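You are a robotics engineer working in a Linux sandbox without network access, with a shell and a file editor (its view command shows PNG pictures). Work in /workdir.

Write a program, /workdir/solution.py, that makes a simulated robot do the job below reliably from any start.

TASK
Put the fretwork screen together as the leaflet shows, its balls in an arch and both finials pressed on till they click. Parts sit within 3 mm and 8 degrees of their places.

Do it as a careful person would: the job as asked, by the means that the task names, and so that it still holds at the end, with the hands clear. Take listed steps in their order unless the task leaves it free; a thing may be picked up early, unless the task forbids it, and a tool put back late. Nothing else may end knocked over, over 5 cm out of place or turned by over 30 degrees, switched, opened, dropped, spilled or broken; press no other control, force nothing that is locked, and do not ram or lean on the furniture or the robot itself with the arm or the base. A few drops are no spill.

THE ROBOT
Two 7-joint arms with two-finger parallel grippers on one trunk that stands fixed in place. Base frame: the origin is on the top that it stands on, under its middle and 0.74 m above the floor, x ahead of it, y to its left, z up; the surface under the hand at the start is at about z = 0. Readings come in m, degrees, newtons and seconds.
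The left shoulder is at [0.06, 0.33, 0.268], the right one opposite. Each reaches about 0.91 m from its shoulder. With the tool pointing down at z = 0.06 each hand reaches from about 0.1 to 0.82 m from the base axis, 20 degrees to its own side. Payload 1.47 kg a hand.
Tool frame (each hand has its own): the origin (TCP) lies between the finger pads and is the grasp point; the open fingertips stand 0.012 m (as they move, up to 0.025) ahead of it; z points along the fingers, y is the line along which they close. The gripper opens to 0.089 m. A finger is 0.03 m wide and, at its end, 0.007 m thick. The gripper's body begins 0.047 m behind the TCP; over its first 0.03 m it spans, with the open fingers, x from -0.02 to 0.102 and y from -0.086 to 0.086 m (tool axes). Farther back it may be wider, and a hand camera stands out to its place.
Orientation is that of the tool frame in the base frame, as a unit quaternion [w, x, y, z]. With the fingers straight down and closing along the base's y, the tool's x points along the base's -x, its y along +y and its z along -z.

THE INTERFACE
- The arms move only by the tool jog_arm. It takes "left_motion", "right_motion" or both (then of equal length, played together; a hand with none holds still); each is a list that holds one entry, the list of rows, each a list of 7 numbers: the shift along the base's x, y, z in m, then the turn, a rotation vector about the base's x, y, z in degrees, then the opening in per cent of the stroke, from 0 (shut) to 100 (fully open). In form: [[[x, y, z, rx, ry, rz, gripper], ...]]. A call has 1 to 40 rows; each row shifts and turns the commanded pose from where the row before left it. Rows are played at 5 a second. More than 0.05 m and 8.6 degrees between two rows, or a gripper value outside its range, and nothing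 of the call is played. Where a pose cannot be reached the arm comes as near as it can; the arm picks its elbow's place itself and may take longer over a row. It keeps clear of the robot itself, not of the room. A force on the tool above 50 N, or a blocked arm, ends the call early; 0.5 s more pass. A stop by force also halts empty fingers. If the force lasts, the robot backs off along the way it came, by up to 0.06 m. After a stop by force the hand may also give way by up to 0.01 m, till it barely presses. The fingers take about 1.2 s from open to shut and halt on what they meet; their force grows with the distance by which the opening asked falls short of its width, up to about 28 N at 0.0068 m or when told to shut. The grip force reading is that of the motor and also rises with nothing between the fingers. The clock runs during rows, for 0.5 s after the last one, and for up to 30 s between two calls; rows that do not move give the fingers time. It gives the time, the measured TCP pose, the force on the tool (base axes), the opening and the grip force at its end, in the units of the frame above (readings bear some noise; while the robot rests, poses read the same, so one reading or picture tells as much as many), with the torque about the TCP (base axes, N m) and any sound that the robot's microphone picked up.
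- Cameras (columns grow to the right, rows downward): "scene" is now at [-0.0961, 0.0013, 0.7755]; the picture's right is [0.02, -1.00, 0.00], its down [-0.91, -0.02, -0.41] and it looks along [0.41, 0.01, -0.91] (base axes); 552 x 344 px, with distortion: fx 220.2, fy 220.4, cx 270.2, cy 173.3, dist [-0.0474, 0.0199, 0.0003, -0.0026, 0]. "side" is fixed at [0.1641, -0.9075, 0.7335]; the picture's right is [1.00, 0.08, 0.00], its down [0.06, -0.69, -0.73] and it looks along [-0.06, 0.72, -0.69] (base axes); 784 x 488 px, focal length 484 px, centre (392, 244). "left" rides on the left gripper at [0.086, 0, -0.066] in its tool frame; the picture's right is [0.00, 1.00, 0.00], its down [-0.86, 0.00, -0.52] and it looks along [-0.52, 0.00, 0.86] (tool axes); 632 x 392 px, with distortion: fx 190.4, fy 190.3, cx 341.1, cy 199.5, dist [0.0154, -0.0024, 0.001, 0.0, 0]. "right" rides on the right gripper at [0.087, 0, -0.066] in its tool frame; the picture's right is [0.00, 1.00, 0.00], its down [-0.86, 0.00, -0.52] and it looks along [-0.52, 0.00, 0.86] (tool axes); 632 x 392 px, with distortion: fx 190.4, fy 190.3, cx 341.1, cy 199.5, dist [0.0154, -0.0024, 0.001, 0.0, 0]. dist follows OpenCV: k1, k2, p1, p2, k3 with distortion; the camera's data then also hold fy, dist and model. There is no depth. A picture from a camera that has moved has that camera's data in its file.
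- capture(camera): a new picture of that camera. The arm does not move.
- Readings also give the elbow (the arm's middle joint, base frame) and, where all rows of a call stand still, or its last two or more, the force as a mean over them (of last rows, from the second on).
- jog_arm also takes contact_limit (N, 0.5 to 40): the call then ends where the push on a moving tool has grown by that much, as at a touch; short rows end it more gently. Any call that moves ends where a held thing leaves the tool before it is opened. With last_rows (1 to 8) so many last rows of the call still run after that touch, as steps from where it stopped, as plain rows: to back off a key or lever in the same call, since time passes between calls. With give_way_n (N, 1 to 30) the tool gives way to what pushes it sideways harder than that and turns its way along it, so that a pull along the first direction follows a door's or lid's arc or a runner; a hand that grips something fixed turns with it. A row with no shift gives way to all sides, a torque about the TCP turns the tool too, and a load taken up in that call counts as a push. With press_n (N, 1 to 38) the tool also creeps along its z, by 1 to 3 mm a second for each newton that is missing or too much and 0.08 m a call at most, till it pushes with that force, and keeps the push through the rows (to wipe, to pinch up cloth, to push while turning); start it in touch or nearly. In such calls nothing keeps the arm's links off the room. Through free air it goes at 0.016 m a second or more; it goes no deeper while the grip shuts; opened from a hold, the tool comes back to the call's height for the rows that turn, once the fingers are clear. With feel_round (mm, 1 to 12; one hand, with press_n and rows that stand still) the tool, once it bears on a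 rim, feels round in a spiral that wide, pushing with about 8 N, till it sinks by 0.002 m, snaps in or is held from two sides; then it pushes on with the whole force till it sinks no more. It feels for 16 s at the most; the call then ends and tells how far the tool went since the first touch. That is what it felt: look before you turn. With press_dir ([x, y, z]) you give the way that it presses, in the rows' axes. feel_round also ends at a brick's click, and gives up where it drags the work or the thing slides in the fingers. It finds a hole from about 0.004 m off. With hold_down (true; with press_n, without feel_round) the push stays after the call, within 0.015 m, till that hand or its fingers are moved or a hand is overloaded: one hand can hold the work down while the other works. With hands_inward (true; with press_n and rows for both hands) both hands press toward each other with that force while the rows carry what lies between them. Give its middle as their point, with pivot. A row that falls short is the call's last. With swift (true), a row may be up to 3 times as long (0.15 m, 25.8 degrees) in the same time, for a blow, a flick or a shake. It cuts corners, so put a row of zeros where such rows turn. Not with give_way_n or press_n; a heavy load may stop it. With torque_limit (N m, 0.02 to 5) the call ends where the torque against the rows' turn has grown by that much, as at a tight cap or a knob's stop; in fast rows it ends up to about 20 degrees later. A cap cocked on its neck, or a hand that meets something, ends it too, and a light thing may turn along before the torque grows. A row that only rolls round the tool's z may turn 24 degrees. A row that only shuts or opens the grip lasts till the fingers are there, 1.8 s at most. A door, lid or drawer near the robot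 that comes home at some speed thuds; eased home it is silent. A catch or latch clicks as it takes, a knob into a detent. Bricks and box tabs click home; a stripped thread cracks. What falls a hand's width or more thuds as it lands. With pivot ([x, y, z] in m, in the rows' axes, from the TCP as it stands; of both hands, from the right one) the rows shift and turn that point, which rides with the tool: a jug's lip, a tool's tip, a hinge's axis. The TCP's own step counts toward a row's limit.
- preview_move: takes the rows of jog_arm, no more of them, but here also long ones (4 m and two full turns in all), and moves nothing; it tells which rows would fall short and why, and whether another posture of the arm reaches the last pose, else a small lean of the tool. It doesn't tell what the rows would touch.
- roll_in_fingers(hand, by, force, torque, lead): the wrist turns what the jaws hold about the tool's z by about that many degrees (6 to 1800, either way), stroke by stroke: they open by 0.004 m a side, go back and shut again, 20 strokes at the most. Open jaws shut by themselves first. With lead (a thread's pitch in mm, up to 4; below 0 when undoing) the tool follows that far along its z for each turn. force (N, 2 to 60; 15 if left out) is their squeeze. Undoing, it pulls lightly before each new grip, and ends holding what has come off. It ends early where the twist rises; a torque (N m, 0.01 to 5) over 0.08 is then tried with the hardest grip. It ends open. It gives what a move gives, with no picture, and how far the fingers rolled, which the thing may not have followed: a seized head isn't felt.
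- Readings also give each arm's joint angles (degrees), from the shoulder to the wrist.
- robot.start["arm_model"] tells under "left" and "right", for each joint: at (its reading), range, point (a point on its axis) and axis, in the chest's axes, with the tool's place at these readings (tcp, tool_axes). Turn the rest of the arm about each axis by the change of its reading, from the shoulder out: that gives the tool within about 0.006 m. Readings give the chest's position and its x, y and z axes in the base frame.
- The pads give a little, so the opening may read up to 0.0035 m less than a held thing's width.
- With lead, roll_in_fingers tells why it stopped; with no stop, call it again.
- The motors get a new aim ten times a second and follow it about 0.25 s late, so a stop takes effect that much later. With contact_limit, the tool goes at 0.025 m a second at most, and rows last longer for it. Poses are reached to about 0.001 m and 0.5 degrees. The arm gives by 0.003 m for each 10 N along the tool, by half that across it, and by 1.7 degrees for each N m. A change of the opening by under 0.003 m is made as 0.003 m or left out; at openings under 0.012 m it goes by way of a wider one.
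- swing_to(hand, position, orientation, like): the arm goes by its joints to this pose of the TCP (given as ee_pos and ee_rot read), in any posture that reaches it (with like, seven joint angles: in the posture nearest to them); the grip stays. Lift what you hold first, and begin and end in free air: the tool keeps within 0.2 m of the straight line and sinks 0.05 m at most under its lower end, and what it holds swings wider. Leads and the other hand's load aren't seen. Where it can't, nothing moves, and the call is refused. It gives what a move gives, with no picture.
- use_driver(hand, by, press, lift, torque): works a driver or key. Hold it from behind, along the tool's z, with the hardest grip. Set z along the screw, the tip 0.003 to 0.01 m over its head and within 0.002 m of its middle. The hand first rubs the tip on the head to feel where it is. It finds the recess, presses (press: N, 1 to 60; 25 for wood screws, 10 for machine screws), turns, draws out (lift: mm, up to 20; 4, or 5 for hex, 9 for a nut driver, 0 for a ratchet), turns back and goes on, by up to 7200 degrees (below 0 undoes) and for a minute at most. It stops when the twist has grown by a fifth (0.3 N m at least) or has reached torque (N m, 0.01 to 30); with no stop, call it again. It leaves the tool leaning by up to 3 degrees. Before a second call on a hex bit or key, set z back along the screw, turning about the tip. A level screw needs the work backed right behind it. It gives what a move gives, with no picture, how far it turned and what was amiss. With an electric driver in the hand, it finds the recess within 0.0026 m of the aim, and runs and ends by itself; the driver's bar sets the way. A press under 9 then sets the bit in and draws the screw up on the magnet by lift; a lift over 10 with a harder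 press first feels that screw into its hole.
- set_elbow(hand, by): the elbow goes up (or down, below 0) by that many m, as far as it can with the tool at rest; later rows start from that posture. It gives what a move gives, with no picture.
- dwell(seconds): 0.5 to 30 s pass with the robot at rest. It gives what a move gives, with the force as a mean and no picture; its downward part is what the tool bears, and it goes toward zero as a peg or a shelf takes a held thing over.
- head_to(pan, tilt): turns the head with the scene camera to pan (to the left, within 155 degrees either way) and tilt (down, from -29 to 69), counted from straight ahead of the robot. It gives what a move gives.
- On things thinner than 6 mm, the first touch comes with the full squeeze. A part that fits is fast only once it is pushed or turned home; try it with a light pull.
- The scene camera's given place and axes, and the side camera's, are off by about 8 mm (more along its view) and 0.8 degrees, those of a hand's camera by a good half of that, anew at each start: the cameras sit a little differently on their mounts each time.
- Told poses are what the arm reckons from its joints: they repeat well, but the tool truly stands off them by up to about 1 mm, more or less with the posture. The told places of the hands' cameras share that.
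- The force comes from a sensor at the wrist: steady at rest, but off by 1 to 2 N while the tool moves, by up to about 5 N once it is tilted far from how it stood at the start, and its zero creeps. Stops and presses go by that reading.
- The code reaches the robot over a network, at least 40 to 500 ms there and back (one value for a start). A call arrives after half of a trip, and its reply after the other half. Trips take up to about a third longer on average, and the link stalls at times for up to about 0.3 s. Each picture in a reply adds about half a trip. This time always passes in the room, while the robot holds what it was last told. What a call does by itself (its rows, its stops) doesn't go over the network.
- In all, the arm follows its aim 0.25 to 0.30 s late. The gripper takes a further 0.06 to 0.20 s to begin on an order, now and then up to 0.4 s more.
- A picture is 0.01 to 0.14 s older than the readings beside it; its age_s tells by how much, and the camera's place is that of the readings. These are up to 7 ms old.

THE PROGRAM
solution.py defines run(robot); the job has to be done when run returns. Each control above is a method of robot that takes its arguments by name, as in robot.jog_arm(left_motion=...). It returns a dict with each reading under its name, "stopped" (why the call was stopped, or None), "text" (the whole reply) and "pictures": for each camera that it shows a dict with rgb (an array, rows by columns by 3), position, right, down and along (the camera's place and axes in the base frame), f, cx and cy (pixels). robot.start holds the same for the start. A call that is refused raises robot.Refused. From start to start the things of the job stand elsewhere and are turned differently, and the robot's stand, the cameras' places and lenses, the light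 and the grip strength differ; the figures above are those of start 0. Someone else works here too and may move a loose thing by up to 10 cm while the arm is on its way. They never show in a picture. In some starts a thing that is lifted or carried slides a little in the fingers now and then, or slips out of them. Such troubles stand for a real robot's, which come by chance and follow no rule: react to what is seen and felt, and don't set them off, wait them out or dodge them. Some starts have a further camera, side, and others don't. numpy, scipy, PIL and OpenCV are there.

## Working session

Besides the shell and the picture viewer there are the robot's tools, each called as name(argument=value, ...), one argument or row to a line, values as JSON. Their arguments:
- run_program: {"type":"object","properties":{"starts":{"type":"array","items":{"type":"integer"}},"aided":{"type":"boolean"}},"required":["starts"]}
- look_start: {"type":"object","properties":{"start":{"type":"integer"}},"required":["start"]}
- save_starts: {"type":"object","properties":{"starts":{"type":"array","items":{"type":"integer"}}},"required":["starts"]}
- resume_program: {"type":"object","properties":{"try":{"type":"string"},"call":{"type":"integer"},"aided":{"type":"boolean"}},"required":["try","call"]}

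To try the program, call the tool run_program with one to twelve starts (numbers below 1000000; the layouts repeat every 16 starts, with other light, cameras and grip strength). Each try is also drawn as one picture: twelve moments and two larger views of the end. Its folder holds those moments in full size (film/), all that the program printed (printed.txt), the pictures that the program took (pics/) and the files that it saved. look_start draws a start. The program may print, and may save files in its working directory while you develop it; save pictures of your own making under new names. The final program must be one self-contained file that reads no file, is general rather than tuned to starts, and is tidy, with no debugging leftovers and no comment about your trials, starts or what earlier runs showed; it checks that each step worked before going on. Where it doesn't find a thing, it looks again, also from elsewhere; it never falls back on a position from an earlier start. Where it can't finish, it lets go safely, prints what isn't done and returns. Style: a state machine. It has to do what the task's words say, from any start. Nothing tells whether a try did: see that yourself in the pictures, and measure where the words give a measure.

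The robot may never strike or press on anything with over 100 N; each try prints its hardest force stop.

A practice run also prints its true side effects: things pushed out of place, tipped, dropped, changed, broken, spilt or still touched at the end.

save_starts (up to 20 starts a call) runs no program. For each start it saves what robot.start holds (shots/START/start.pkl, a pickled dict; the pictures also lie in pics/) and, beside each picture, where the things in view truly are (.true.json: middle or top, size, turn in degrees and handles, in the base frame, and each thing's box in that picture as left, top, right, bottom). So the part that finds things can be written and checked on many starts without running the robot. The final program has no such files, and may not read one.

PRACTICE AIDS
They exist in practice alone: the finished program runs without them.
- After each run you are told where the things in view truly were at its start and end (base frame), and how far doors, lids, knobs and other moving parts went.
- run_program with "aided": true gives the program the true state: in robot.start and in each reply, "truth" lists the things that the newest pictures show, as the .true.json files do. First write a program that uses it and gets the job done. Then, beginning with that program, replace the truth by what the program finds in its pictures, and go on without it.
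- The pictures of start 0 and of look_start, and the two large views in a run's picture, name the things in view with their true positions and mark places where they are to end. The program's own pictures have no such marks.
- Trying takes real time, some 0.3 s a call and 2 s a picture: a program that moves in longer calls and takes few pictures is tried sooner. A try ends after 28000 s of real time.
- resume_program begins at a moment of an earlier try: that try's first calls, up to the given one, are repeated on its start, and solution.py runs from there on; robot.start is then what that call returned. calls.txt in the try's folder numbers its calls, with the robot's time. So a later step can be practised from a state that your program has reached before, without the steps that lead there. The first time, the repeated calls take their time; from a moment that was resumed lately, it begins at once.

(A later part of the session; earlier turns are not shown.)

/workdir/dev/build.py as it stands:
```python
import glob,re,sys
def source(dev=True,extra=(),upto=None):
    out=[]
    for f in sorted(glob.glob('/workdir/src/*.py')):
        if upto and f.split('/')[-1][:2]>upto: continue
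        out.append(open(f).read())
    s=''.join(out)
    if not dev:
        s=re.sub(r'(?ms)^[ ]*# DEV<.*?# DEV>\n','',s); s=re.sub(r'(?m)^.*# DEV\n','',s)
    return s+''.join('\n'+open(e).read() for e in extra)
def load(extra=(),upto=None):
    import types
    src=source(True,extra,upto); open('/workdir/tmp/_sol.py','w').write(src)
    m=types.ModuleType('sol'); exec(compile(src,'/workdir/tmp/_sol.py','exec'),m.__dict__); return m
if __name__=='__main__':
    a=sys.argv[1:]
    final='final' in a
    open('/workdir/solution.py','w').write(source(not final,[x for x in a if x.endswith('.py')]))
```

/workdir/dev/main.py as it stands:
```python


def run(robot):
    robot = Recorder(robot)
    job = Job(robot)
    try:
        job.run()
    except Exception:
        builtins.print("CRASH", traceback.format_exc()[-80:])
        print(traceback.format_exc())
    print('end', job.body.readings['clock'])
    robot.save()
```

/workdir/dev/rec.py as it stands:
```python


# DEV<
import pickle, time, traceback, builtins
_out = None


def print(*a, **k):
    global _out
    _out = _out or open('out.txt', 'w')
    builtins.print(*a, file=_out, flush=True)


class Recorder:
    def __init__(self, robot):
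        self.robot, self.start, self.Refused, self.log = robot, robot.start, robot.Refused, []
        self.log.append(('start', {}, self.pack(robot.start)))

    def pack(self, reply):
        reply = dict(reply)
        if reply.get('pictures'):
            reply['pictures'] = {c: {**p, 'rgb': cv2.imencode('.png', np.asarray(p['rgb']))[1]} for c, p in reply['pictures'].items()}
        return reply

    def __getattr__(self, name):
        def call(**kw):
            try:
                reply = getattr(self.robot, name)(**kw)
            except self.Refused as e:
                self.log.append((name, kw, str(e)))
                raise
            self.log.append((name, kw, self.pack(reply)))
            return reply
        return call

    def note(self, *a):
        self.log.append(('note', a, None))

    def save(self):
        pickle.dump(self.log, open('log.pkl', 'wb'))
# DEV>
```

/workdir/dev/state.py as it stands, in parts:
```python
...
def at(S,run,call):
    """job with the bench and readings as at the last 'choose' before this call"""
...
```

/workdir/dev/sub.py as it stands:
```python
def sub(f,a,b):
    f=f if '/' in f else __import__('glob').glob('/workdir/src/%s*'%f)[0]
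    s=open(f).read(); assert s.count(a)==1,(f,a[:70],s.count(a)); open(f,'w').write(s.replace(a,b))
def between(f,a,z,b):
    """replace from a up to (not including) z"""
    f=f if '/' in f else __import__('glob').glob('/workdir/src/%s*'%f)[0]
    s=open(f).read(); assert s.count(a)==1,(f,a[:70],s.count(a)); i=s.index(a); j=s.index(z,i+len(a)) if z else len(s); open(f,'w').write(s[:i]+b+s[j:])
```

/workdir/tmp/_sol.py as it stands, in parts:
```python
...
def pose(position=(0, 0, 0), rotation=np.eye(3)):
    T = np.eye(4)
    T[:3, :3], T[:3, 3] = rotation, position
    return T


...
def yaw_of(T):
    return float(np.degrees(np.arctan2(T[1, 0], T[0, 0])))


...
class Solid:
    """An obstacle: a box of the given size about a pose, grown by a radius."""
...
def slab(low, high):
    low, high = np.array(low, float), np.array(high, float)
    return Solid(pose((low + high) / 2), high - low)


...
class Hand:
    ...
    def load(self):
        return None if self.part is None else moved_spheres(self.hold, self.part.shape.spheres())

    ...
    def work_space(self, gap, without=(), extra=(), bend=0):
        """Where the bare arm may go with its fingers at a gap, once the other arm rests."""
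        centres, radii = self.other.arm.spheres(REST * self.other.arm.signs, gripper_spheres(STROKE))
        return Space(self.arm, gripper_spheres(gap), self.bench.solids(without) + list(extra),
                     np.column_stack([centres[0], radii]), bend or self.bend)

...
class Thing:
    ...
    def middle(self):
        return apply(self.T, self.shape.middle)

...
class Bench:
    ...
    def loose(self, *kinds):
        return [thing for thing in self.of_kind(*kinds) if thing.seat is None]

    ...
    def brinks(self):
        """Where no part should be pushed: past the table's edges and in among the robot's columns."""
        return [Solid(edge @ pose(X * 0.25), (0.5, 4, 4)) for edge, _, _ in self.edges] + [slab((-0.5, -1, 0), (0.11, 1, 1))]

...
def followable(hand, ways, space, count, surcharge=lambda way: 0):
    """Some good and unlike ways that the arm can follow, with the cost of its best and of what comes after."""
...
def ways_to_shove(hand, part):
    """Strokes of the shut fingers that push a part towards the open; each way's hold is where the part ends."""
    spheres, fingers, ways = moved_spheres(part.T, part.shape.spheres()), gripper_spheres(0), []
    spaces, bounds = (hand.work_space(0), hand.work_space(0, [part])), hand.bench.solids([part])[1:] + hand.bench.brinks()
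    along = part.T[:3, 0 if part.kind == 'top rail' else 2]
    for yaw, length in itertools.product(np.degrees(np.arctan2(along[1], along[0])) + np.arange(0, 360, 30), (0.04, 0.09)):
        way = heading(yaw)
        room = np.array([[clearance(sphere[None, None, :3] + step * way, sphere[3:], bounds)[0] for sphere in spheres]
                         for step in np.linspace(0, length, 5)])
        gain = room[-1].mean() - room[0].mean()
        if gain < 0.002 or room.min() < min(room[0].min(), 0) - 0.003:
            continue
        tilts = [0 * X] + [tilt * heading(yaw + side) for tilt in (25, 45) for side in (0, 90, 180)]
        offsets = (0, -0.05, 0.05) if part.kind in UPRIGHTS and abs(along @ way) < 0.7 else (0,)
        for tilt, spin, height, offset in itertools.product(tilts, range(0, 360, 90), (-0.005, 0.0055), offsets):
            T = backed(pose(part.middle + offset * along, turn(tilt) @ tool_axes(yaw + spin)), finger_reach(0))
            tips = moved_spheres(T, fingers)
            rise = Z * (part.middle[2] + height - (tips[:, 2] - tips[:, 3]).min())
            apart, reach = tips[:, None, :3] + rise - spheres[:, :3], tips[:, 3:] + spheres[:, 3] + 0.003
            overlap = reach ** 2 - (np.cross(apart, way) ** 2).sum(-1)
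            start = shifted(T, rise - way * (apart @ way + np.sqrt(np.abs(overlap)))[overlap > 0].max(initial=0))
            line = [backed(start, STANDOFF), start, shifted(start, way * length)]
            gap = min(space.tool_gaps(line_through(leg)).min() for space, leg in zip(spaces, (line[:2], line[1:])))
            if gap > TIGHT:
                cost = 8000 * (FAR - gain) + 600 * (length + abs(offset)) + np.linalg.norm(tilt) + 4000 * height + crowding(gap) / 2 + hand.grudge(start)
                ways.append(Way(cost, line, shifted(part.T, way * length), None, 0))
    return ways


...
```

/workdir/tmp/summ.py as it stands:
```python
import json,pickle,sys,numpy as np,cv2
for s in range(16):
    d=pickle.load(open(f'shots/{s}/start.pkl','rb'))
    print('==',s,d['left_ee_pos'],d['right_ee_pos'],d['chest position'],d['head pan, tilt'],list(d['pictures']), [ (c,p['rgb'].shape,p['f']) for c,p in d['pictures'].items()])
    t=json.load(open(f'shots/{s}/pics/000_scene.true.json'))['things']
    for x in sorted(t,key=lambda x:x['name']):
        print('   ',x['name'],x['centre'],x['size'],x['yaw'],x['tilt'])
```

```bash
cd /workdir/dev; python3 - <<'EOF'
from sub import *
sub('60',"""        return [Solid(edge @ pose(X * 0.25), (0.5, 4, 4)) for edge, _, _ in self.edges] + [slab((-0.5, -1, 0), (0.11, 1, 1))]""",
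"""        return ([Solid(edge @ pose(X * 0.25), (0.5, 4, 4)) for edge, _, _ in self.edges]
                + [slab((-0.5, -0.45, 0), (0.11, 0.45, 1)), slab((-0.5, -1, 0), (0, 1, 1))])""")
sub('70',"np.arange(0, 360, 30), (0.04, 0.09)):","np.arange(0, 360, 30), (0.02, 0.04, 0.09)):")
EOF
cat > tmp_sh.py <<'EOF'
from state import *
import time
S=build.load()
job=at(S,'024_start5',557); part=min(job.bench.loose('finial'),key=lambda t:t.middle[0]); h=job.body.hands[1]
t=time.time(); ways=S.ways_to_shove(h,part); print(len(ways),time.time()-t)
for w in S.followable(h,ways,h.work_space(0),9)[0]: print(round(w.cost),(w.hold-part.T)[:3,3].round(3),w.line[1][:3,3].round(3),w.line[1][:3,2].round(2),round(S.yaw_of(w.line[1])))
EOF
python3 tmp_sh.py; sed -n 1,227p ../src/30_vision.py
```

```text
488 2.0856382846832275
157 [-0.039  0.01   0.   ] [ 0.159 -0.556  0.043] [ 0.  0. -1.] 76
157 [-0.039  0.01   0.   ] [ 0.159 -0.556  0.043] [ 0.  0. -1.] -104
157 [-0.038 -0.011  0.   ] [ 0.161 -0.543  0.043] [ 0.  0. -1.] 106
157 [-0.038 -0.011  0.   ] [ 0.161 -0.543  0.043] [ 0.  0. -1.] -74
158 [-0.039  0.01   0.   ] [ 0.166 -0.557  0.043] [ 0.  0. -1.] -14
158 [-0.039  0.01   0.   ] [ 0.166 -0.557  0.043] [ 0.  0. -1.] 166
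160 [-0.039  0.01   0.   ] [ 0.155 -0.572  0.042] [ 0.17  0.69 -0.71] -104
160 [-0.038 -0.011  0.   ] [ 0.161 -0.561  0.042] [-0.19  0.68 -0.71] -74
162 [-0.038 -0.011  0.   ] [ 0.169 -0.541  0.043] [ 0.  0. -1.] 16


# ----------------------------------------------------------------------------- pictures

def ramp(values, low, high):
    return np.clip((values - low) / (high - low), 0, 1)


def camera_pose(picture):
    axes = np.column_stack([picture['right'], picture['down'], picture['along']])
    return pose(picture['position'], Rotation.from_matrix(axes).as_matrix())


def twist_pose(twist):
    return pose(twist[:3], Rotation.from_rotvec(twist[3:]).as_matrix())


def hues(rgb):
    """Two colour ratios that do not change with brightness: red to green, green to blue."""
    return -np.diff(np.log(cv2.GaussianBlur(rgb.astype(np.float32), (0, 0), 0.8) + 6), axis=-1)


def sample(image, pixels):
    """Image values at pixel positions, zero outside."""
    flat = pixels.reshape(-1, 2).astype(np.float32)
    padded = np.resize(flat, (len(flat) // 512 + 1, 512, 2))
    values = cv2.remap(image, padded, None, cv2.INTER_LINEAR).reshape((-1,) + image.shape[2:])
    return values[:len(flat)].reshape(pixels.shape[:-1] + image.shape[2:])


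class View:
    """A picture with its camera, its colours judged against the table's, and what the robot hides in it."""

    def __init__(self, picture, T, wobble):
        self.rgb, self.T, self.wobble = np.asarray(picture['rgb']), T, np.array(wobble)
        self.focal = np.array([picture['f'], picture.get('fy', picture['f'])])
        self.centre = np.array([picture['cx'], picture['cy']])
        self.lens = picture.get('dist', [0] * 5)
        self.robot = np.full(self.rgb.shape[:2], 9.0, np.float32)
        self.colours, self.masks, self.flows = None, {}, {}

    @property
    def eye(self):
        return self.T[:3, 3]

    def rigid(self, frame=np.eye(4)):
        """The same picture with its camera taken as exact, and given in another frame."""
        view = copy.copy(self)
        view.T, view.wobble = inverse(frame) @ self.T, np.full(2, 1e-3)
        return view

    def pixels(self, seen):
        """Pixel positions of points given in the camera's frame."""
        x, y = np.moveaxis(seen[..., :2] / np.maximum(seen[..., 2:], 1e-3), -1, 0)
        r2, (k1, k2, p1, p2, k3) = np.minimum(x * x + y * y, 6), self.lens
        gain = 1 + r2 * (k1 + r2 * (k2 + r2 * k3))
        return np.stack([x * gain + 2 * p1 * x * y + p2 * (r2 + 2 * x * x),
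                         y * gain + 2 * p2 * x * y + p1 * (r2 + 2 * y * y)], -1) * self.focal + self.centre

    def project(self, points):
        """Pixel positions of points, and whether they are in the picture and not behind the robot."""
        seen = apply(inverse(self.T), points)
        pixels = self.pixels(seen)
        return pixels, self.shows(seen, pixels)

    def shows(self, seen, pixels):
        inside = np.all((pixels > 2) & (pixels < np.array(self.robot.shape[::-1]) - 3), -1) & (seen[..., 2] > 0.02)
        column, row = np.moveaxis(np.rint(pixels * inside[..., None]).astype(int), -1, 0)
        return inside & (self.robot[row, column] > np.linalg.norm(seen, axis=-1) - 0.002)

    def hide(self, spheres):
        """Note what lies behind the spheres."""
        centres = apply(inverse(self.T), spheres[:, :3])
        ranges = np.linalg.norm(centres, axis=1)
        for i in np.argsort(-ranges):
            if centres[i, 2] > spheres[i, 3] * 1.1 + 0.1 * ranges[i]:
                radius = spheres[i, 3] / np.sqrt(1 - (spheres[i, 3] / ranges[i]) ** 2)
                rim = self.pixels(apply(axis_pose(centres[i], centres[i]), radius * ring(12)))
                cv2.fillConvexPoly(self.robot, np.rint(np.clip(rim, -3000, 3000)).astype(np.int32), float(ranges[i]))
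        self.robot = cv2.erode(self.robot, np.ones((3, 3), np.uint8))

    def table_colour(self):
        """The commonest light colour on the table before the robot, and on how many pixels that rests."""
        pixels, shown = self.project(np.stack(np.meshgrid(np.arange(0, 0.5, 0.008), np.arange(-0.5, 0.5, 0.008), [0]), -1))
        rgb = sample(cv2.GaussianBlur(self.rgb.astype(np.float32), (0, 0), 1.5), pixels[shown])
        rgb = rgb[rgb.max(1, initial=0) < 235]
        if len(rgb) < 100:
            return np.zeros(2), 0
        ratios = -np.diff(np.log(rgb[rgb.mean(1) > 0.6 * np.percentile(rgb.mean(1), 80)] + 6))
        white = np.percentile(ratios, 30, axis=0)
        for _ in range(4):
            alike = np.linalg.norm((ratios - white) / [0.04, 0.08], axis=1) < 1
            white = np.median(ratios[alike], 0) if alike.any() else white
        return white, int(alike.sum())

    def balance(self, white):
        """Sort the picture's colours, given the table's."""
        redder, yellower = np.moveaxis(hues(self.rgb) - white.astype(np.float32), -1, 0)
        wall = ramp(yellower - 2 * redder, 0.14, 0.24) * ramp(yellower, 0.2, 0.3)
        red = ramp(redder, 0.22, 0.34)
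        glaring = ramp(cv2.blur(self.rgb.max(-1).astype(np.float32), (3, 3)), 215, 240) * ramp(yellower, 0.02, 0.09)
        tinted, rest = np.maximum(ramp(redder + 0.3 * yellower, 0.08, 0.15), glaring), (1 - red) * (1 - wall)
        self.masks = {'red': red, 'wall': wall, 'pale': tinted * rest, 'plain': (1 - tinted) * rest}
        rgb = self.rgb * np.exp([-white[0], 0, white[1]]) / np.percentile(self.rgb[..., 1], 80)
        self.colours = cv2.GaussianBlur((rgb @ np.array([[0.33, 1.4, 0], [0.34, -1.4, 1.0], [0.33, 0, -1.0]])).astype(np.float32), (0, 0), 0.6)

    def flow(self, blur):
        """The direction of the edges round each pixel as a doubled angle, of length 1 at clear edges."""
        if blur not in self.flows:
            dx, dy = (cv2.Sobel(self.colours, cv2.CV_32F, *order, scale=0.125) for order in ((1, 0), (0, 1)))
            xx, xy, yy = ((a * b).sum(-1) for a, b in ((dx, dx), (dx, dy), (dy, dy)))
            flow = np.dstack([xx - yy, 2 * xy]) / (cv2.GaussianBlur(xx + yy, (0, 0), 1.0) + 0.025 ** 2)[..., None]
            self.flows[blur] = cv2.GaussianBlur(np.clip(flow, -1.2, 1.2), (0, 0), blur)
        return self.flows[blur]

    def edges(self, shape, T, solids=()):
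        """The visible edge points of a shape at a pose in the camera's frame, with their pixels and normals."""
        eye = inverse(T)[:3, 3]
        points, normals, kinds = shape.outline(eye)
        seen, planes = apply(T, points), normals @ T[:3, :3].T
        pixels = self.pixels(seen)
        keep = self.shows(seen, pixels)
        if len(solids):
            keep &= ~hidden(self.eye, apply(self.T, seen), solids)
        return seen[keep], pixels[keep], unit(planes[keep, :2]), kinds[keep]

    def match(self, colour, pixels, normals, kinds, reach):
        """How far along its normal the picture has each edge, in pixels, and how clear it is there."""
        offsets = np.arange(-np.ceil(reach.max()) - 2, np.ceil(reach.max()) + 2.1, 0.5)
        places = pixels[:, None] + offsets[:, None] * normals[:, None]
        colours, own = sample(self.colours, places), sample(self.masks[colour], places)
        change = colours[:, 5:-3] - colours[:, 3:-5]
        within, beyond, offsets = own[:, :-8], own[:, 8:], offsets[4:-4]
        gate = np.select([kinds[:, None] == HOLE, kinds[:, None] == SHARP],
                         [np.where(change[..., 0] > 0, 1.0, 0.15), 0.1 + 0.6 * within * beyond],
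                         (0.15 + 0.85 * within) * (1 - 0.4 * beyond))
        strength = np.linalg.norm(change, axis=-1)
        peaks = (strength[:, 1:-1] >= strength[:, :-2]) & (strength[:, 1:-1] > strength[:, 2:])
        merit = peaks * (np.sqrt(strength) * gate * np.exp(-0.7 * (offsets / reach[:, None]) ** 2)
                         * (np.abs(offsets) <= reach[:, None]))[:, 1:-1]
        rows, best = np.arange(len(pixels)), merit.argmax(1) + 1
        before, peak, after = (strength[rows, best + i] for i in (-1, 0, 1))
        shift = np.clip(0.25 * (before - after) / np.minimum(before - 2 * peak + after, -1e-6), -0.5, 0.5)
        return offsets[best] + shift, (merit.max(1) > 0) * ramp(peak, 0.015, 0.06) * np.minimum(1.6 * gate[rows, best], 1)


def hidden(eye, points, solids):
    """Which points one of the solids hides from the eye."""
    blocked = np.zeros(len(points), bool)
    if len(points):
        low, high = np.minimum(points.min(0), eye), np.maximum(points.max(0), eye)
        ends = points + 0.003 * unit(eye - points)
        for solid in solids:
            if np.all(low < solid.high) and np.all(high > solid.low):
                start, half = (eye - solid.T[:3, 3]) @ solid.T[:3, :3], solid.half + 0.9 * solid.radius
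                way = (ends - eye) @ solid.T[:3, :3] + 1e-12
                a, b = (-half - start) / way, (half - start) / way
                blocked |= np.maximum(np.minimum(a, b).max(1), 0) < np.minimum(np.maximum(a, b).min(1), 1)
    return blocked


class Fit:
    """The pose at which a shape's edges best meet those in some views.

    spread: how far the pose may be off, three shifts in mm and three turns in degrees about the pivot.
    mount: the same for a camera mount that all the views share.  Each view may also wobble on its own."""

    def __init__(self, shape, T, views, spread, reach=0.004, solids=(), pivot=None, mount=(1e-3,) * 6):
        self.shape, self.views, self.solids, self.first = shape, views, solids, T
        self.pivot = apply(T, shape.middle) if pivot is None else pivot
        scale = np.repeat([1e-3, np.pi / 180], 3)
        spreads = np.concatenate([spread * scale, mount * scale] + [np.repeat(v.wobble, 3) * scale for v in views])
        self.state = np.zeros(len(spreads))
        for share in (1, 1, 0.6, 0.4, 0.25, 0.1, 0.1):
            self.solve(reach * share, spreads)
        self.mount = twist_pose(self.state[6:12])
        self.judge()

    @property
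    def T(self):
        return shifted(twist_pose(self.state[:6]) @ shifted(self.first, -self.pivot), self.pivot)

    def camera(self, i):
        return self.views[i].T @ twist_pose(self.state[6:12] + self.state[12 + 6 * i:18 + 6 * i])

    def edges(self, i):
        return self.views[i].edges(self.shape, inverse(self.camera(i)) @ self.T, self.solids)

    def solve(self, reach, spreads):
        matches = []
        for i, view in enumerate(self.views):
            seen, pixels, normals, kinds = self.edges(i)
            if len(seen) > 3:
                gain = view.focal[0] / seen[:, 2]
                span = np.clip(reach * gain, 2, 16)
                offsets, trust = view.match(self.shape.colour, pixels, normals, kinds, span)
                pull = gain[:, None] * np.column_stack([normals, -(normals * seen[:, :2]).sum(1) / seen[:, 2]])
                camera, J = self.camera(i), np.zeros((len(seen), len(spreads)))
                J[:, :3] = pull @ camera[:3, :3].T
                J[:, 3:6] = np.cross(apply(camera, seen) - self.pivot - self.state[:3], J[:, :3])
                J[:, 6:12] = J[:, 12 + 6 * i:18 + 6 * i] = -np.hstack([pull, np.cross(seen, pull)])
                matches.append((J * spreads, offsets, trust, span))
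        if matches:
            J, offsets, trust, span = (np.concatenate(column) for column in zip(*matches))
            step = np.zeros(len(spreads))
            for width in (1.0, 0.5, 0.3, 0.25):
                weights = trust / (1 + ((offsets - J @ step) / (width * span)) ** 2) ** 2
                step = np.linalg.solve(J.T * weights @ J + np.eye(len(step)), J.T * weights @ offsets - self.state / spreads)
            self.state += step * spreads

    def judge(self):
        """seen: how many edge points show; quality: their share that the pictures bear out."""
        self.seen, borne = 0, 0.0
        for i, view in enumerate(self.views):
            _, pixels, normals, kinds = self.edges(i)
            pixels, normals, kinds = (a[kinds != SHARP] for a in (pixels, normals, kinds))
            if len(pixels) > 3:
                offsets, trust = view.match(self.shape.colour, pixels, normals, kinds, np.full(len(pixels), 2.0))
                aligned = ramp((sample(view.flow(0.6), pixels + offsets[:, None] * normals) * doubled(normals)).sum(1), 0.1, 0.5)
                self.seen += len(pixels)
                borne += (trust * aligned * ramp(np.abs(offsets), 1.5, 0.7)).sum()
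        self.quality = borne / max(self.seen, 20)


def doubled(normals):
    x, y = np.moveaxis(normals, -1, 0)
    return np.stack([x * x - y * y, 2 * x * y], -1)
```

```bash
cd /workdir/dev; sed -n 60,90p data.py; python3 - <<'EOF'
s=open('/workdir/dev/data.py').read()
print(s.count("preview"))
EOF
cd ..; python3 dev/build.py dev/rec.py dev/main.py
```

```text
            continue
        n+=1
        if isinstance(r,str): continue
        if name=='capture':
            c=kw['camera']; truth=r.get('truth',[])
            if has and calls is not None and n not in calls and n>40: continue
            if c=='scene': head=b.view(c,unpack(r)['pictures'][c]); continue
            h=b.hands[c=='right']; pic=unpack(r)['pictures'][c]; b.robot.capture=lambda camera,pic=pic:{'pictures':{camera:pic}}; view=h.look()
            if not has:
                early[c].append(view)
                if len(early[c])==4: calibrate(S,h,early[c],coarse_rail(S,head))
        else: b.readings.update(r)
def show_event(S,e,size=330,margin=20,T=None):
    v=e['view']; _,px,n,k=v.edges(S.SHAPES[e['kind']],S.inverse(v.T)@(e['T'] if T is None else T))
    im=overlay(v,[(px,k)],size,margin); cv2.putText(im,'%d %s'%(e['call'],e['tag']),(2,12),0,.45,(255,255,255)); return im
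def true_of(S,e):
    m=S.apply(e['T'],S.SHAPES[e['kind']].middle)
    ts=[t for t in e['truth'] if e['kind'] in t['name']]
    return min(ts,key=lambda t:np.linalg.norm(m-t['centre'])) if ts else None
def survey_views(S,run):
    """views of the survey of a full run, with the logged corrections"""
    log=loadlog(run); bench=S.Bench(); b=S.Body(Fake(log),bench); views=[]; truth={}
    for c in ('scene','left','right'): b.view(c,b.robot.start['pictures'][c])
    for x in log:
        if x[0]=='note' and x[1][0]=='correction': b.hands[x[1][1]=='right'].correction=x[1][2]; b.hands[x[1][1]=='right'].wobble=(.6,.1)
    for t in b.robot.start.get('truth',[]): truth[(t['name'],tuple(np.round(t['centre'],2)))]=t
    for n,kw,r in log[1:]:
        if n=='note':
            if kw[0] in('fit','surveyed'): break
            continue
        if isinstance(r,str): continue
0
```

run_program(
  starts=[8,10,11,12,13,14,15,3],
  aided=true,
)

```text
start 8: the program ran to its end; ended at 1030 s after 649 calls; force stops 0; side effects: none; picture: runs/025_start8/film.png
truly, at the start (base frame, m): low spindle middle [0.231, 0.421, 0.086], turned -63.0 degrees; maple ball middle [0.095, 0.075, 0.016], turned -137.0 degrees; middle spindle middle [0.177, 0.528, 0.086], turned -63.0 degrees; maple ball middle [0.234, -0.195, 0.028], turned 166.0 degrees; high spindle middle [0.258, 0.367, 0.086], turned -63.0 degrees; maple ball middle [0.168, -0.361, 0.017], turned -106.0 degrees; middle spindle middle [0.204, 0.474, 0.086], turned -63.0 degrees; maple ball middle [0.116, -0.249, 0.016], turned -89.0 degrees; low spindle middle [0.284, 0.481, 0.086], turned -63.0 degrees; maple ball middle [0.227, -0.489, 0.016], turned 139.0 degrees; end post middle [0.25, 0.548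, 0.095], turned -63.0 degrees; end post middle [0.318, 0.415, 0.095], turned -63.0 degrees; top rail middle [0.426, 0.148, 0.009], turned 40.0 degrees; acorn finial middle [0.315, -0.411, 0.024], turned 103.0 degrees; acorn finial middle [0.097, -0.128, 0.012], turned -53.0 degrees; leaflet middle [0.486, -0.24, 0.133], turned -96.0 degrees
truly, at the end (base frame, m): low spindle middle [0.19, -0.05, 0.086], turned -80.0 degrees; maple ball middle [0.095, 0.075, 0.016], turned -137.0 degrees; middle spindle middle [0.19, 0.1, 0.086], turned 145.0 degrees; maple ball middle [0.234, -0.195, 0.028], turned 166.0 degrees; high spindle middle [0.191, 0.05, 0.086], turned -79.0 degrees; maple ball middle [0.329, -0.479, 0.017], turned 163.0 degrees; middle spindle middle [0.19, 0.0, 0.086], turned -140.0 degrees; maple ball middle [0.155, -0.186, 0.016], turned -13.0 degrees; low spindle middle [0.191, 0.15, 0.086], turned -78.0 degrees; maple ball middle [0.227, -0.489, 0.016], turned 139.0 degrees; end post middle [0.191, 0.205, 0.095], turned 0.0 degrees; end post middle [0.19, -0.105, 0.095], turned -180.0 degrees; top rail middle [0.426, 0.148, 0.009], turned 40.0 degrees; acorn finial middle [0.315, -0.411, 0.024], turned 103.0 degrees; acorn finial middle [0.31, -0.06, 0.012], turned -52.0 degrees

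start 10: the program ran to its end; ended at 1222 s after 729 calls; force stops 0; side effects: none; picture: runs/025_start10/film.png
truly, at the start (base frame, m): low spindle middle [0.257, 0.324, 0.086], turned -110.0 degrees; maple ball middle [0.327, -0.552, 0.016], turned -33.0 degrees; middle spindle middle [0.297, 0.437, 0.086], turned -110.0 degrees; maple ball middle [0.304, -0.245, 0.016], turned 131.0 degrees; high spindle middle [0.236, 0.267, 0.086], turned -110.0 degrees; maple ball middle [0.154, -0.577, 0.016], turned -172.0 degrees; middle spindle middle [0.277, 0.38, 0.086], turned -110.0 degrees; maple ball middle [0.122, -0.496, 0.016], turned 92.0 degrees; low spindle middle [0.337, 0.326, 0.086], turned -110.0 degrees; maple ball middle [0.174, -0.282, 0.028], turned -73.0 degrees; end post middle [0.363, 0.397, 0.095], turned -110.0 degrees; end post middle [0.312, 0.256, 0.095], turned -110.0 degrees; top rail middle [0.323, -0.016, 0.009], turned -90.0 degrees; acorn finial middle [0.125, -0.224, 0.012], turned -170.0 degrees; acorn finial middle [0.258, -0.516, 0.024], turned -93.0 degrees; drying block middle [0.302, 0.339, 0.013], turned -110.0 degrees
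truly, at the end (base frame, m): low spindle middle [0.191, -0.15, 0.086], turned -141.0 degrees; maple ball middle [0.191, 0.049, 0.068], turned -48.0 degrees; middle spindle middle [0.191, 0.0, 0.086], turned -124.0 degrees; maple ball middle [0.19, -0.05, 0.12], turned 148.0 degrees; high spindle middle [0.191, -0.05, 0.086], turned -78.0 degrees; maple ball middle [0.19, -0.15, 0.068], turned -46.0 degrees; middle spindle middle [0.191, -0.101, 0.086], turned -109.0 degrees; maple ball middle [0.19, -0.1, 0.094], turned 98.0 degrees; low spindle middle [0.191, 0.05, 0.086], turned -137.0 degrees; maple ball middle [0.19, -0.001, 0.094], turned -113.0 degrees; end post middle [0.191, 0.105, 0.095], turned -180.0 degrees; end post middle [0.191, -0.205, 0.095], turned -90.0 degrees; top rail middle [0.191, -0.05, 0.16], turned -90.0 degrees; acorn finial middle [0.137, -0.231, 0.012], turned -115.0 degrees; acorn finial middle [0.191, 0.105, 0.189], turned -19.0 degrees

start 11: the program ran to its end; ended at 860 s after 558 calls; force stops 0; side effects: none; picture: runs/025_start11/film.png
truly, at the start (base frame, m): low spindle middle [0.217, 0.237, 0.086], turned -112.0 degrees; maple ball middle [0.116, -0.42, 0.017], turned 54.0 degrees; middle spindle middle [0.261, 0.349, 0.086], turned -112.0 degrees; maple ball middle [0.108, -0.588, 0.016], turned -10.0 degrees; high spindle middle [0.195, 0.181, 0.086], turned -112.0 degrees; maple ball middle [0.324, -0.542, 0.016], turned 52.0 degrees; middle spindle middle [0.239, 0.293, 0.086], turned -112.0 degrees; maple ball middle [0.273, -0.676, 0.016], turned 168.0 degrees; low spindle middle [0.298, 0.237, 0.086], turned -112.0 degrees; maple ball middle [0.306, -0.317, 0.016], turned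 156.0 degrees; end post middle [0.326, 0.307, 0.095], turned -112.0 degrees; end post middle [0.27, 0.168, 0.095], turned -112.0 degrees; top rail middle [0.311, -0.092, 0.009], turned 97.0 degrees; acorn finial middle [0.255, -0.622, 0.024], turned -118.0 degrees; acorn finial middle [0.109, -0.459, 0.012], turned -84.0 degrees; leaflet middle [0.488, -0.374, 0.133], turned -96.0 degrees
truly, at the end (base frame, m): low spindle middle [0.19, -0.251, 0.086], turned -63.0 degrees; maple ball middle [0.19, -0.251, 0.068], turned 17.0 degrees; middle spindle middle [0.19, -0.1, 0.086], turned 123.0 degrees; maple ball middle [0.19, -0.201, 0.094], turned 94.0 degrees; high spindle middle [0.19, -0.151, 0.086], turned -125.0 degrees; maple ball middle [0.19, -0.101, 0.094], turned 113.0 degrees; middle spindle middle [0.19, -0.2, 0.086], turned 129.0 degrees; maple ball middle [0.19, -0.051, 0.068], turned -67.0 degrees; low spindle middle [0.19, -0.05, 0.086], turned -122.0 degrees; maple ball middle [0.19, -0.151, 0.12], turned 173.0 degrees; end post middle [0.19, 0.005, 0.095], turned -90.0 degrees; end post middle [0.191, -0.305, 0.095], turned 0.0 degrees; top rail middle [0.19, -0.15, 0.16], turned 90.0 degrees; acorn finial middle [0.191, -0.305, 0.189], turned -101.0 degrees; acorn finial middle [0.19, 0.004, 0.189], turned -143.0 degrees

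start 12: the program ran to its end; ended at 1058 s after 628 calls; force stops 0; side effects: none; picture: runs/025_start12/film.png
truly, at the start (base frame, m): low spindle middle [0.292, 0.168, 0.086], turned -62.0 degrees; maple ball middle [0.34, -0.54, 0.016], turned -125.0 degrees; middle spindle middle [0.236, 0.274, 0.086], turned -62.0 degrees; maple ball middle [0.334, -0.463, 0.016], turned 45.0 degrees; high spindle middle [0.321, 0.115, 0.086], turned -62.0 degrees; maple ball middle [0.347, -0.655, 0.016], turned 180.0 degrees; middle spindle middle [0.264, 0.221, 0.086], turned -62.0 degrees; maple ball middle [0.135, -0.688, 0.016], turned 139.0 degrees; low spindle middle [0.345, 0.229, 0.086], turned -62.0 degrees; maple ball middle [0.108, -0.606, 0.016], turned 105.0 degrees; end post middle [0.31, 0.296, 0.095], turned -62.0 degrees; end post middle [0.38, 0.163, 0.095], turned -62.0 degrees; top rail middle [0.312, -0.146, 0.009], turned -91.0 degrees; acorn finial middle [0.229, -0.661, 0.012], turned 37.0 degrees; acorn finial middle [0.09, -0.456, 0.012], turned 69.0 degrees; leaflet middle [0.483, -0.363, 0.133], turned -91.0 degrees
truly, at the end (base frame, m): low spindle middle [0.191, -0.25, 0.086], turned 95.0 degrees; maple ball middle [0.191, -0.101, 0.094], turned 149.0 degrees; middle spindle middle [0.191, -0.1, 0.086], turned -79.0 degrees; maple ball middle [0.19, -0.15, 0.12], turned -90.0 degrees; high spindle middle [0.19, -0.15, 0.086], turned 88.0 degrees; maple ball middle [0.19, -0.051, 0.068], turned -107.0 degrees; middle spindle middle [0.191, -0.2, 0.086], turned -76.0 degrees; maple ball middle [0.19, -0.251, 0.068], turned -169.0 degrees; low spindle middle [0.191, -0.05, 0.086], turned -96.0 degrees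; maple ball middle [0.191, -0.2, 0.094], turned 160.0 degrees; end post middle [0.191, 0.005, 0.095], turned -89.0 degrees; end post middle [0.191, -0.305, 0.095], turned -90.0 degrees; top rail middle [0.191, -0.15, 0.16], turned -90.0 degrees; acorn finial middle [0.191, 0.005, 0.189], turned 23.0 degrees; acorn finial middle [0.191, -0.305, 0.189], turned -58.0 degrees

start 13: the program ran to its end; ended at 989 s after 595 calls; force stops 0; side effects: none; picture: runs/025_start13/film.png
truly, at the start (base frame, m): low spindle middle [0.277, 0.154, 0.086], turned -80.0 degrees; maple ball middle [0.126, -0.192, 0.016], turned 133.0 degrees; middle spindle middle [0.255, 0.272, 0.086], turned -80.0 degrees; maple ball middle [0.111, -0.619, 0.016], turned 24.0 degrees; high spindle middle [0.287, 0.095, 0.086], turned -80.0 degrees; maple ball middle [0.343, -0.555, 0.016], turned 158.0 degrees; middle spindle middle [0.266, 0.213, 0.086], turned -80.0 degrees; maple ball middle [0.188, -0.583, 0.028], turned 0.0 degrees; low spindle middle [0.345, 0.197, 0.086], turned -80.0 degrees; maple ball middle [0.246, -0.415, 0.028], turned 55.0 degrees; end post middle [0.331, 0.271, 0.095], turned -80.0 degrees; end post middle [0.358, 0.123, 0.095], turned -80.0 degrees; top rail middle [0.257, -0.159, 0.009], turned -90.0 degrees; acorn finial middle [0.349, -0.323, 0.012], turned -82.0 degrees; acorn finial middle [0.106, -0.474, 0.012], turned -144.0 degrees; drying block middle [0.308, 0.19, 0.013], turned -80.0 degrees
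truly, at the end (base frame, m): low spindle middle [0.19, -0.25, 0.086], turned -65.0 degrees; maple ball middle [0.19, -0.15, 0.12], turned 89.0 degrees; middle spindle middle [0.19, -0.101, 0.086], turned -125.0 degrees; maple ball middle [0.19, -0.25, 0.068], turned 34.0 degrees; high spindle middle [0.191, -0.151, 0.086], turned -50.0 degrees; maple ball middle [0.19, -0.101, 0.094], turned 144.0 degrees; middle spindle middle [0.191, -0.201, 0.086], turned -124.0 degrees; maple ball middle [0.191, -0.05, 0.068], turned 16.0 degrees; low spindle middle [0.191, -0.051, 0.086], turned -101.0 degrees; maple ball middle [0.19, -0.201, 0.094], turned 90.0 degrees; end post middle [0.191, 0.004, 0.095], turned -90.0 degrees; end post middle [0.191, -0.306, 0.095], turned -90.0 degrees; top rail middle [0.19, -0.151, 0.16], turned 90.0 degrees; acorn finial middle [0.191, 0.004, 0.189], turned 26.0 degrees; acorn finial middle [0.191, -0.306, 0.189], turned 148.0 degrees

start 14: the program ran to its end; ended at 851 s after 528 calls; force stops 0; side effects: none; picture: runs/025_start14/film.png
truly, at the start (base frame, m): low spindle middle [0.268, 0.306, 0.086], turned -58.0 degrees; maple ball middle [0.246, -0.263, 0.016], turned -23.0 degrees; middle spindle middle [0.205, 0.408, 0.086], turned -58.0 degrees; maple ball middle [0.24, -0.584, 0.016], turned 72.0 degrees; high spindle middle [0.299, 0.255, 0.086], turned -58.0 degrees; maple ball middle [0.331, -0.451, 0.016], turned 135.0 degrees; middle spindle middle [0.236, 0.357, 0.086], turned -58.0 degrees; maple ball middle [0.318, -0.354, 0.016], turned -136.0 degrees; low spindle middle [0.316, 0.371, 0.086], turned -58.0 degrees; maple ball middle [0.34, -0.546, 0.016], turned 25.0 degrees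; end post middle [0.276, 0.434, 0.095], turned -58.0 degrees; end post middle [0.355, 0.307, 0.095], turned -58.0 degrees; top rail middle [0.305, 0.003, 0.009], turned -92.0 degrees; acorn finial middle [0.243, -0.528, 0.024], turned -54.0 degrees; acorn finial middle [0.173, -0.582, 0.012], turned -170.0 degrees; peg board middle [0.23, -0.41, 0.011], turned -90.0 degrees
truly, at the end (base frame, m): low spindle middle [0.19, -0.15, 0.086], turned -85.0 degrees; maple ball middle [0.19, -0.05, 0.12], turned -37.0 degrees; middle spindle middle [0.19, -0.001, 0.086], turned -105.0 degrees; maple ball middle [0.19, -0.15, 0.068], turned 86.0 degrees; high spindle middle [0.19, -0.05, 0.086], turned -71.0 degrees; maple ball middle [0.19, -0.101, 0.094], turned 25.0 degrees; middle spindle middle [0.19, -0.101, 0.086], turned -149.0 degrees; maple ball middle [0.19, 0.0, 0.094], turned 176.0 degrees; low spindle middle [0.191, 0.05, 0.086], turned -90.0 degrees; maple ball middle [0.191, 0.05, 0.068], turned 91.0 degrees; end post middle [0.191, 0.105, 0.095], turned 180.0 degrees; end post middle [0.19, -0.206, 0.095], turned -1.0 degrees; top rail middle [0.191, -0.051, 0.16], turned -90.0 degrees; acorn finial middle [0.191, 0.104, 0.189], turned -41.0 degrees; acorn finial middle [0.19, -0.205, 0.189], turned -63.0 degrees

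start 15: the program ran to its end; ended at 801 s after 442 calls; force stops 0; side effects: none; picture: runs/025_start15/film.png
truly, at the start (base frame, m): low spindle middle [0.315, 0.475, 0.086], turned -83.0 degrees; maple ball middle [0.351, 0.158, 0.016], turned 178.0 degrees; middle spindle middle [0.299, 0.594, 0.086], turned -83.0 degrees; maple ball middle [0.341, -0.211, 0.016], turned 100.0 degrees; high spindle middle [0.323, 0.415, 0.086], turned -83.0 degrees; maple ball middle [0.091, -0.061, 0.016], turned -180.0 degrees; middle spindle middle [0.307, 0.534, 0.086], turned -83.0 degrees; maple ball middle [0.096, -0.232, 0.016], turned 86.0 degrees; low spindle middle [0.385, 0.514, 0.086], turned -83.0 degrees; maple ball middle [0.263, -0.354, 0.016], turned 165.0 degrees; end post middle [0.376, 0.588, 0.095], turned -83.0 degrees; end post middle [0.395, 0.44, 0.095], turned -83.0 degrees; top rail middle [0.279, 0.143, 0.009], turned -85.0 degrees; acorn finial middle [0.22, -0.281, 0.024], turned 76.0 degrees; acorn finial middle [0.093, -0.168, 0.012], turned 82.0 degrees; leaflet middle [0.506, -0.176, 0.133], turned -90.0 degrees
truly, at the end (base frame, m): low spindle middle [0.19, 0.05, 0.086], turned -143.0 degrees; maple ball middle [0.19, 0.15, 0.12], turned 150.0 degrees; middle spindle middle [0.19, 0.2, 0.086], turned -111.0 degrees; maple ball middle [0.19, 0.1, 0.094], turned 145.0 degrees; high spindle middle [0.19, 0.15, 0.086], turned 117.0 degrees; maple ball middle [0.189, 0.2, 0.094], turned 121.0 degrees; middle spindle middle [0.19, 0.1, 0.086], turned -146.0 degrees; maple ball middle [0.132, 0.023, 0.017], turned 26.0 degrees; low spindle middle [0.19, 0.251, 0.086], turned 169.0 degrees; maple ball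 middle [0.263, -0.354, 0.016], turned 165.0 degrees; end post middle [0.19, 0.305, 0.095], turned 0.0 degrees; end post middle [0.19, -0.005, 0.095], turned -180.0 degrees; top rail middle [0.491, 0.259, 0.009], turned -90.0 degrees; acorn finial middle [0.22, -0.281, 0.024], turned 76.0 degrees; acorn finial middle [0.093, -0.168, 0.012], turned 82.0 degrees

start 3: the program ran to its end; ended at 1260 s after 817 calls; force stops 0; side effects: none; picture: runs/025_start3/film.png
truly, at the start (base frame, m): low spindle middle [0.185, 0.254, 0.086], turned -83.0 degrees; maple ball middle [0.122, -0.249, 0.016], turned -165.0 degrees; middle spindle middle [0.171, 0.374, 0.086], turned -83.0 degrees; maple ball middle [0.246, -0.493, 0.028], turned 59.0 degrees; high spindle middle [0.192, 0.195, 0.086], turned -83.0 degrees; maple ball middle [0.256, -0.324, 0.028], turned -31.0 degrees; middle spindle middle [0.178, 0.314, 0.086], turned -83.0 degrees; maple ball middle [0.328, -0.436, 0.016], turned 79.0 degrees; low spindle middle [0.256, 0.293, 0.086], turned -83.0 degrees; maple ball middle [0.242, -0.577, 0.016], turned -156.0 degrees; end post middle [0.247, 0.367, 0.095], turned -83.0 degrees; end post middle [0.264, 0.219, 0.095], turned -83.0 degrees; top rail middle [0.26, -0.038, 0.009], turned -95.0 degrees; acorn finial middle [0.114, -0.416, 0.012], turned 86.0 degrees; acorn finial middle [0.13, -0.522, 0.012], turned 110.0 degrees; bottom rail middle [0.19, -0.05, 0.013], turned -90.0 degrees
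truly, at the end (base frame, m): low spindle middle [0.191, -0.15, 0.086], turned 123.0 degrees; maple ball middle [0.191, -0.05, 0.12], turned 87.0 degrees; middle spindle middle [0.19, 0.0, 0.086], turned 147.0 degrees; maple ball middle [0.191, 0.05, 0.068], turned 102.0 degrees; high spindle middle [0.191, -0.05, 0.086], turned -126.0 degrees; maple ball middle [0.191, -0.001, 0.094], turned -70.0 degrees; middle spindle middle [0.191, -0.1, 0.086], turned 116.0 degrees; maple ball middle [0.19, -0.101, 0.094], turned 23.0 degrees; low spindle middle [0.19, 0.05, 0.086], turned -126.0 degrees; maple ball middle [0.191, -0.15, 0.068], turned -19.0 degrees; end post middle [0.191, 0.105, 0.095], turned -90.0 degrees; end post middle [0.19, -0.205, 0.095], turned 0.0 degrees; top rail middle [0.19, -0.05, 0.16], turned -90.0 degrees; acorn finial middle [0.128, -0.383, 0.012], turned 66.0 degrees; acorn finial middle [0.191, 0.105, 0.189], turned -3.0 degrees
```

```bash
cd /workdir/dev; python3 summ.py '025_*' | cut -c1-900
```

```text
025_start3 ['Not done: finial set in.'] end 1260.1 | [80 something is in way of top rail] sea88 put114 sea129 put151 [151 right arm was stopped: stopped (right hand): th] sea154 put176 sea189 RIM241x2 sea620 [633 there is no room to grip finial] sea634 [646 there is no room to grip finial] ...40
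025_start8 ['Not done: ball set in, ball set in, ball set in, ball set in'] end 1030.4 | put91 sea102 put126 [126 right arm was stopped: stopped (right hand): th] sea129 [314 right hand cannot get there] sea320 [333 right hand cannot get there] sea346 [358 right hand cannot get there] sea371 [383 right hand cannot get there] sea396 [408 right hand cannot get there] ...34
025_start10 ['Not done: finial set in.'] end 1222.3 | RIM115x2 slid448 sea483 sea504 sea524 sea545 ref545x2 sea567 sea589 sea614 [627 there is no room to grip finial] sea628 [639 there is no room to grip finial] sea640 ...27
025_start11 ['The screen is together.'] end 859.9 | sea78 sea92 sea395 slid519 
025_start12 ['The screen is together.'] end 1058.3 | put92 sea105 sea118 sea132 sea144 sea155 sea169 sea181 ref206x6 
025_start13 ['The screen is together.'] end 989.1 | ref290 thud290 [290 right arm was stopped: stopped (right hand): th] sea294 sea418 sea438 ref460x2 [521 finial did not come up] sea535 ref535x2 
025_start14 ['The screen is together.'] end 850.8 | RIM114x2 
025_start15 ['Not done: ball set in, ball set in, top rail set in, finial '] end 800.9 | sea78 put105 sea118 [401 right hand cannot get there] [407 right hand cannot get there] [409 right hand cannot get there] put411 [411 right hand cannot get there] put413 [413 right hand cannot get there] put415 [415 right hand cannot get there] put417 [417 right hand cannot get there] ...32
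```

```bash
cd /workdir/dev; grep -v "^   \(upright\|small\|review\|preview\|rail\|hold\|touch\|lowered\|miss\|sight\|set\|check\)" ../runs/025_start8/out.txt | cut -c1-170 | sed -n 1,24p; echo ...; grep -v "^   \(upright\|small\|review\|preview\)" ../runs/025_start8/out.txt | cut -c1-170 | grep -n -A32 "call 314" | head -60
```

```text
== orient None clock 0.0 cpu 0 call 0
== survey None clock 13.6 cpu 2 call 8
   calibrated right q0.91 [ 0.1899  0.0497 -0.    ] 90.14
   calibrated left q0.92 [0.189  0.0498 0.    ] 89.83
   block 0.97 q0.70 [0.25  0.463]
   block -2.00 q0.04 [0.077 0.284]
   top rail 1.29 q0.92 [0.425 0.148]
   top rail 0.59 q0.00 [0.188 0.049]
   board 1.37 q0.82 [ 0.262 -0.305]
   board 0.52 q0.28 [-0.026 -0.671]
== choose None clock 104.7 cpu 40 call 78
== fetch None clock 138.1 cpu 40 call 80
   take finial right lean 90 pinch (0.026, 0.018) at [0.    0.    0.016] cost 107 opening 0.048 z [-0.04 -0.01 -1.  ] yaw -164 q [116. -58. -50. 175. -45.  62. -86.]
== put_aside None clock 157.4 cpu 41 call 91
   aside finial [ 0.078 -0.131  0.015] -> [ 0.291 -0.065  0.015]
   stopped: stopped in row 5 (right hand): the force on the tool changed by as much as was asked; the commanded pose now lies on the row's line, as far along as the tool 
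== choose None clock 171.8 cpu 41 call 102
== search None clock 171.8 cpu 41 call 102
== choose None clock 190.8 cpu 45 call 115
== fetch None clock 190.8 cpu 48 call 115
   take ball right lean 45 pinch (0.035, 0.016) at [ 0.    -0.     0.018] cost 110 opening 0.057 z [-0.34 -0.64 -0.69] yaw -122 q [ 148.  -41.  -92.  150.  -31.   86. -14
   bore off 0 best 0.86 expected 0.86
   bore off 0 best 0.84 expected 0.84
== put_aside None clock 214.8 cpu 48 call 126
...
148:== fetch ('ball', 0.0) clock 519.5 cpu 69 call 314
149-Setback: the right hand cannot get there
150-== recover ('ball', 0.0) clock 529.2 cpu 69 call 320
151-== choose ('ball', 0.0) clock 529.2 cpu 69 call 320
152-== search ('ball', 0.0) clock 529.2 cpu 69 call 320
153-== choose ('ball', 0.0) clock 544.7 cpu 72 call 333
154-== fetch ('ball', 0.0) clock 544.7 cpu 73 call 333
155-Setback: the right hand cannot get there
156-== recover ('ball', 0.0) clock 568.9 cpu 73 call 345
157-== choose ('ball', 0.0) clock 572.0 cpu 73 call 346
158-== search ('ball', 0.0) clock 572.0 cpu 73 call 346
159-== choose ('ball', 0.0) clock 585.7 cpu 76 call 358
160-== fetch ('ball', 0.0) clock 585.7 cpu 77 call 358
161-Setback: the right hand cannot get there
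162-== recover ('ball', 0.0) clock 604.5 cpu 77 call 370
163-== choose ('ball', 0.0) clock 607.6 cpu 77 call 371
164-== search ('ball', 0.0) clock 607.6 cpu 77 call 371
165-== choose ('ball', 0.0) clock 621.4 cpu 80 call 383
166-== fetch ('ball', 0.0) clock 621.4 cpu 80 call 383
167-Setback: the right hand cannot get there
168-== recover ('ball', 0.0) clock 640.6 cpu 80 call 395
169-== choose ('ball', 0.0) clock 643.7 cpu 81 call 396
170-== search ('ball', 0.0) clock 643.7 cpu 81 call 396
171-== choose ('ball', 0.0) clock 657.4 cpu 84 call 408
172-== fetch ('ball', 0.0) clock 657.4 cpu 84 call 408
173-Setback: the right hand cannot get there
174-== recover ('ball', 0.0) clock 676.9 cpu 84 call 420
175-== choose ('ball', 0.0) clock 680.0 cpu 85 call 421
176-== search ('ball', 0.0) clock 680.0 cpu 85 call 421
177-== choose ('ball', 0.0) clock 693.7 cpu 88 call 433
178-== fetch ('ball', 0.0) clock 693.7 cpu 88 call 433
179-Setback: the right hand cannot get there
180-== recover ('ball', 0.0) clock 712.9 cpu 88 call 445
```

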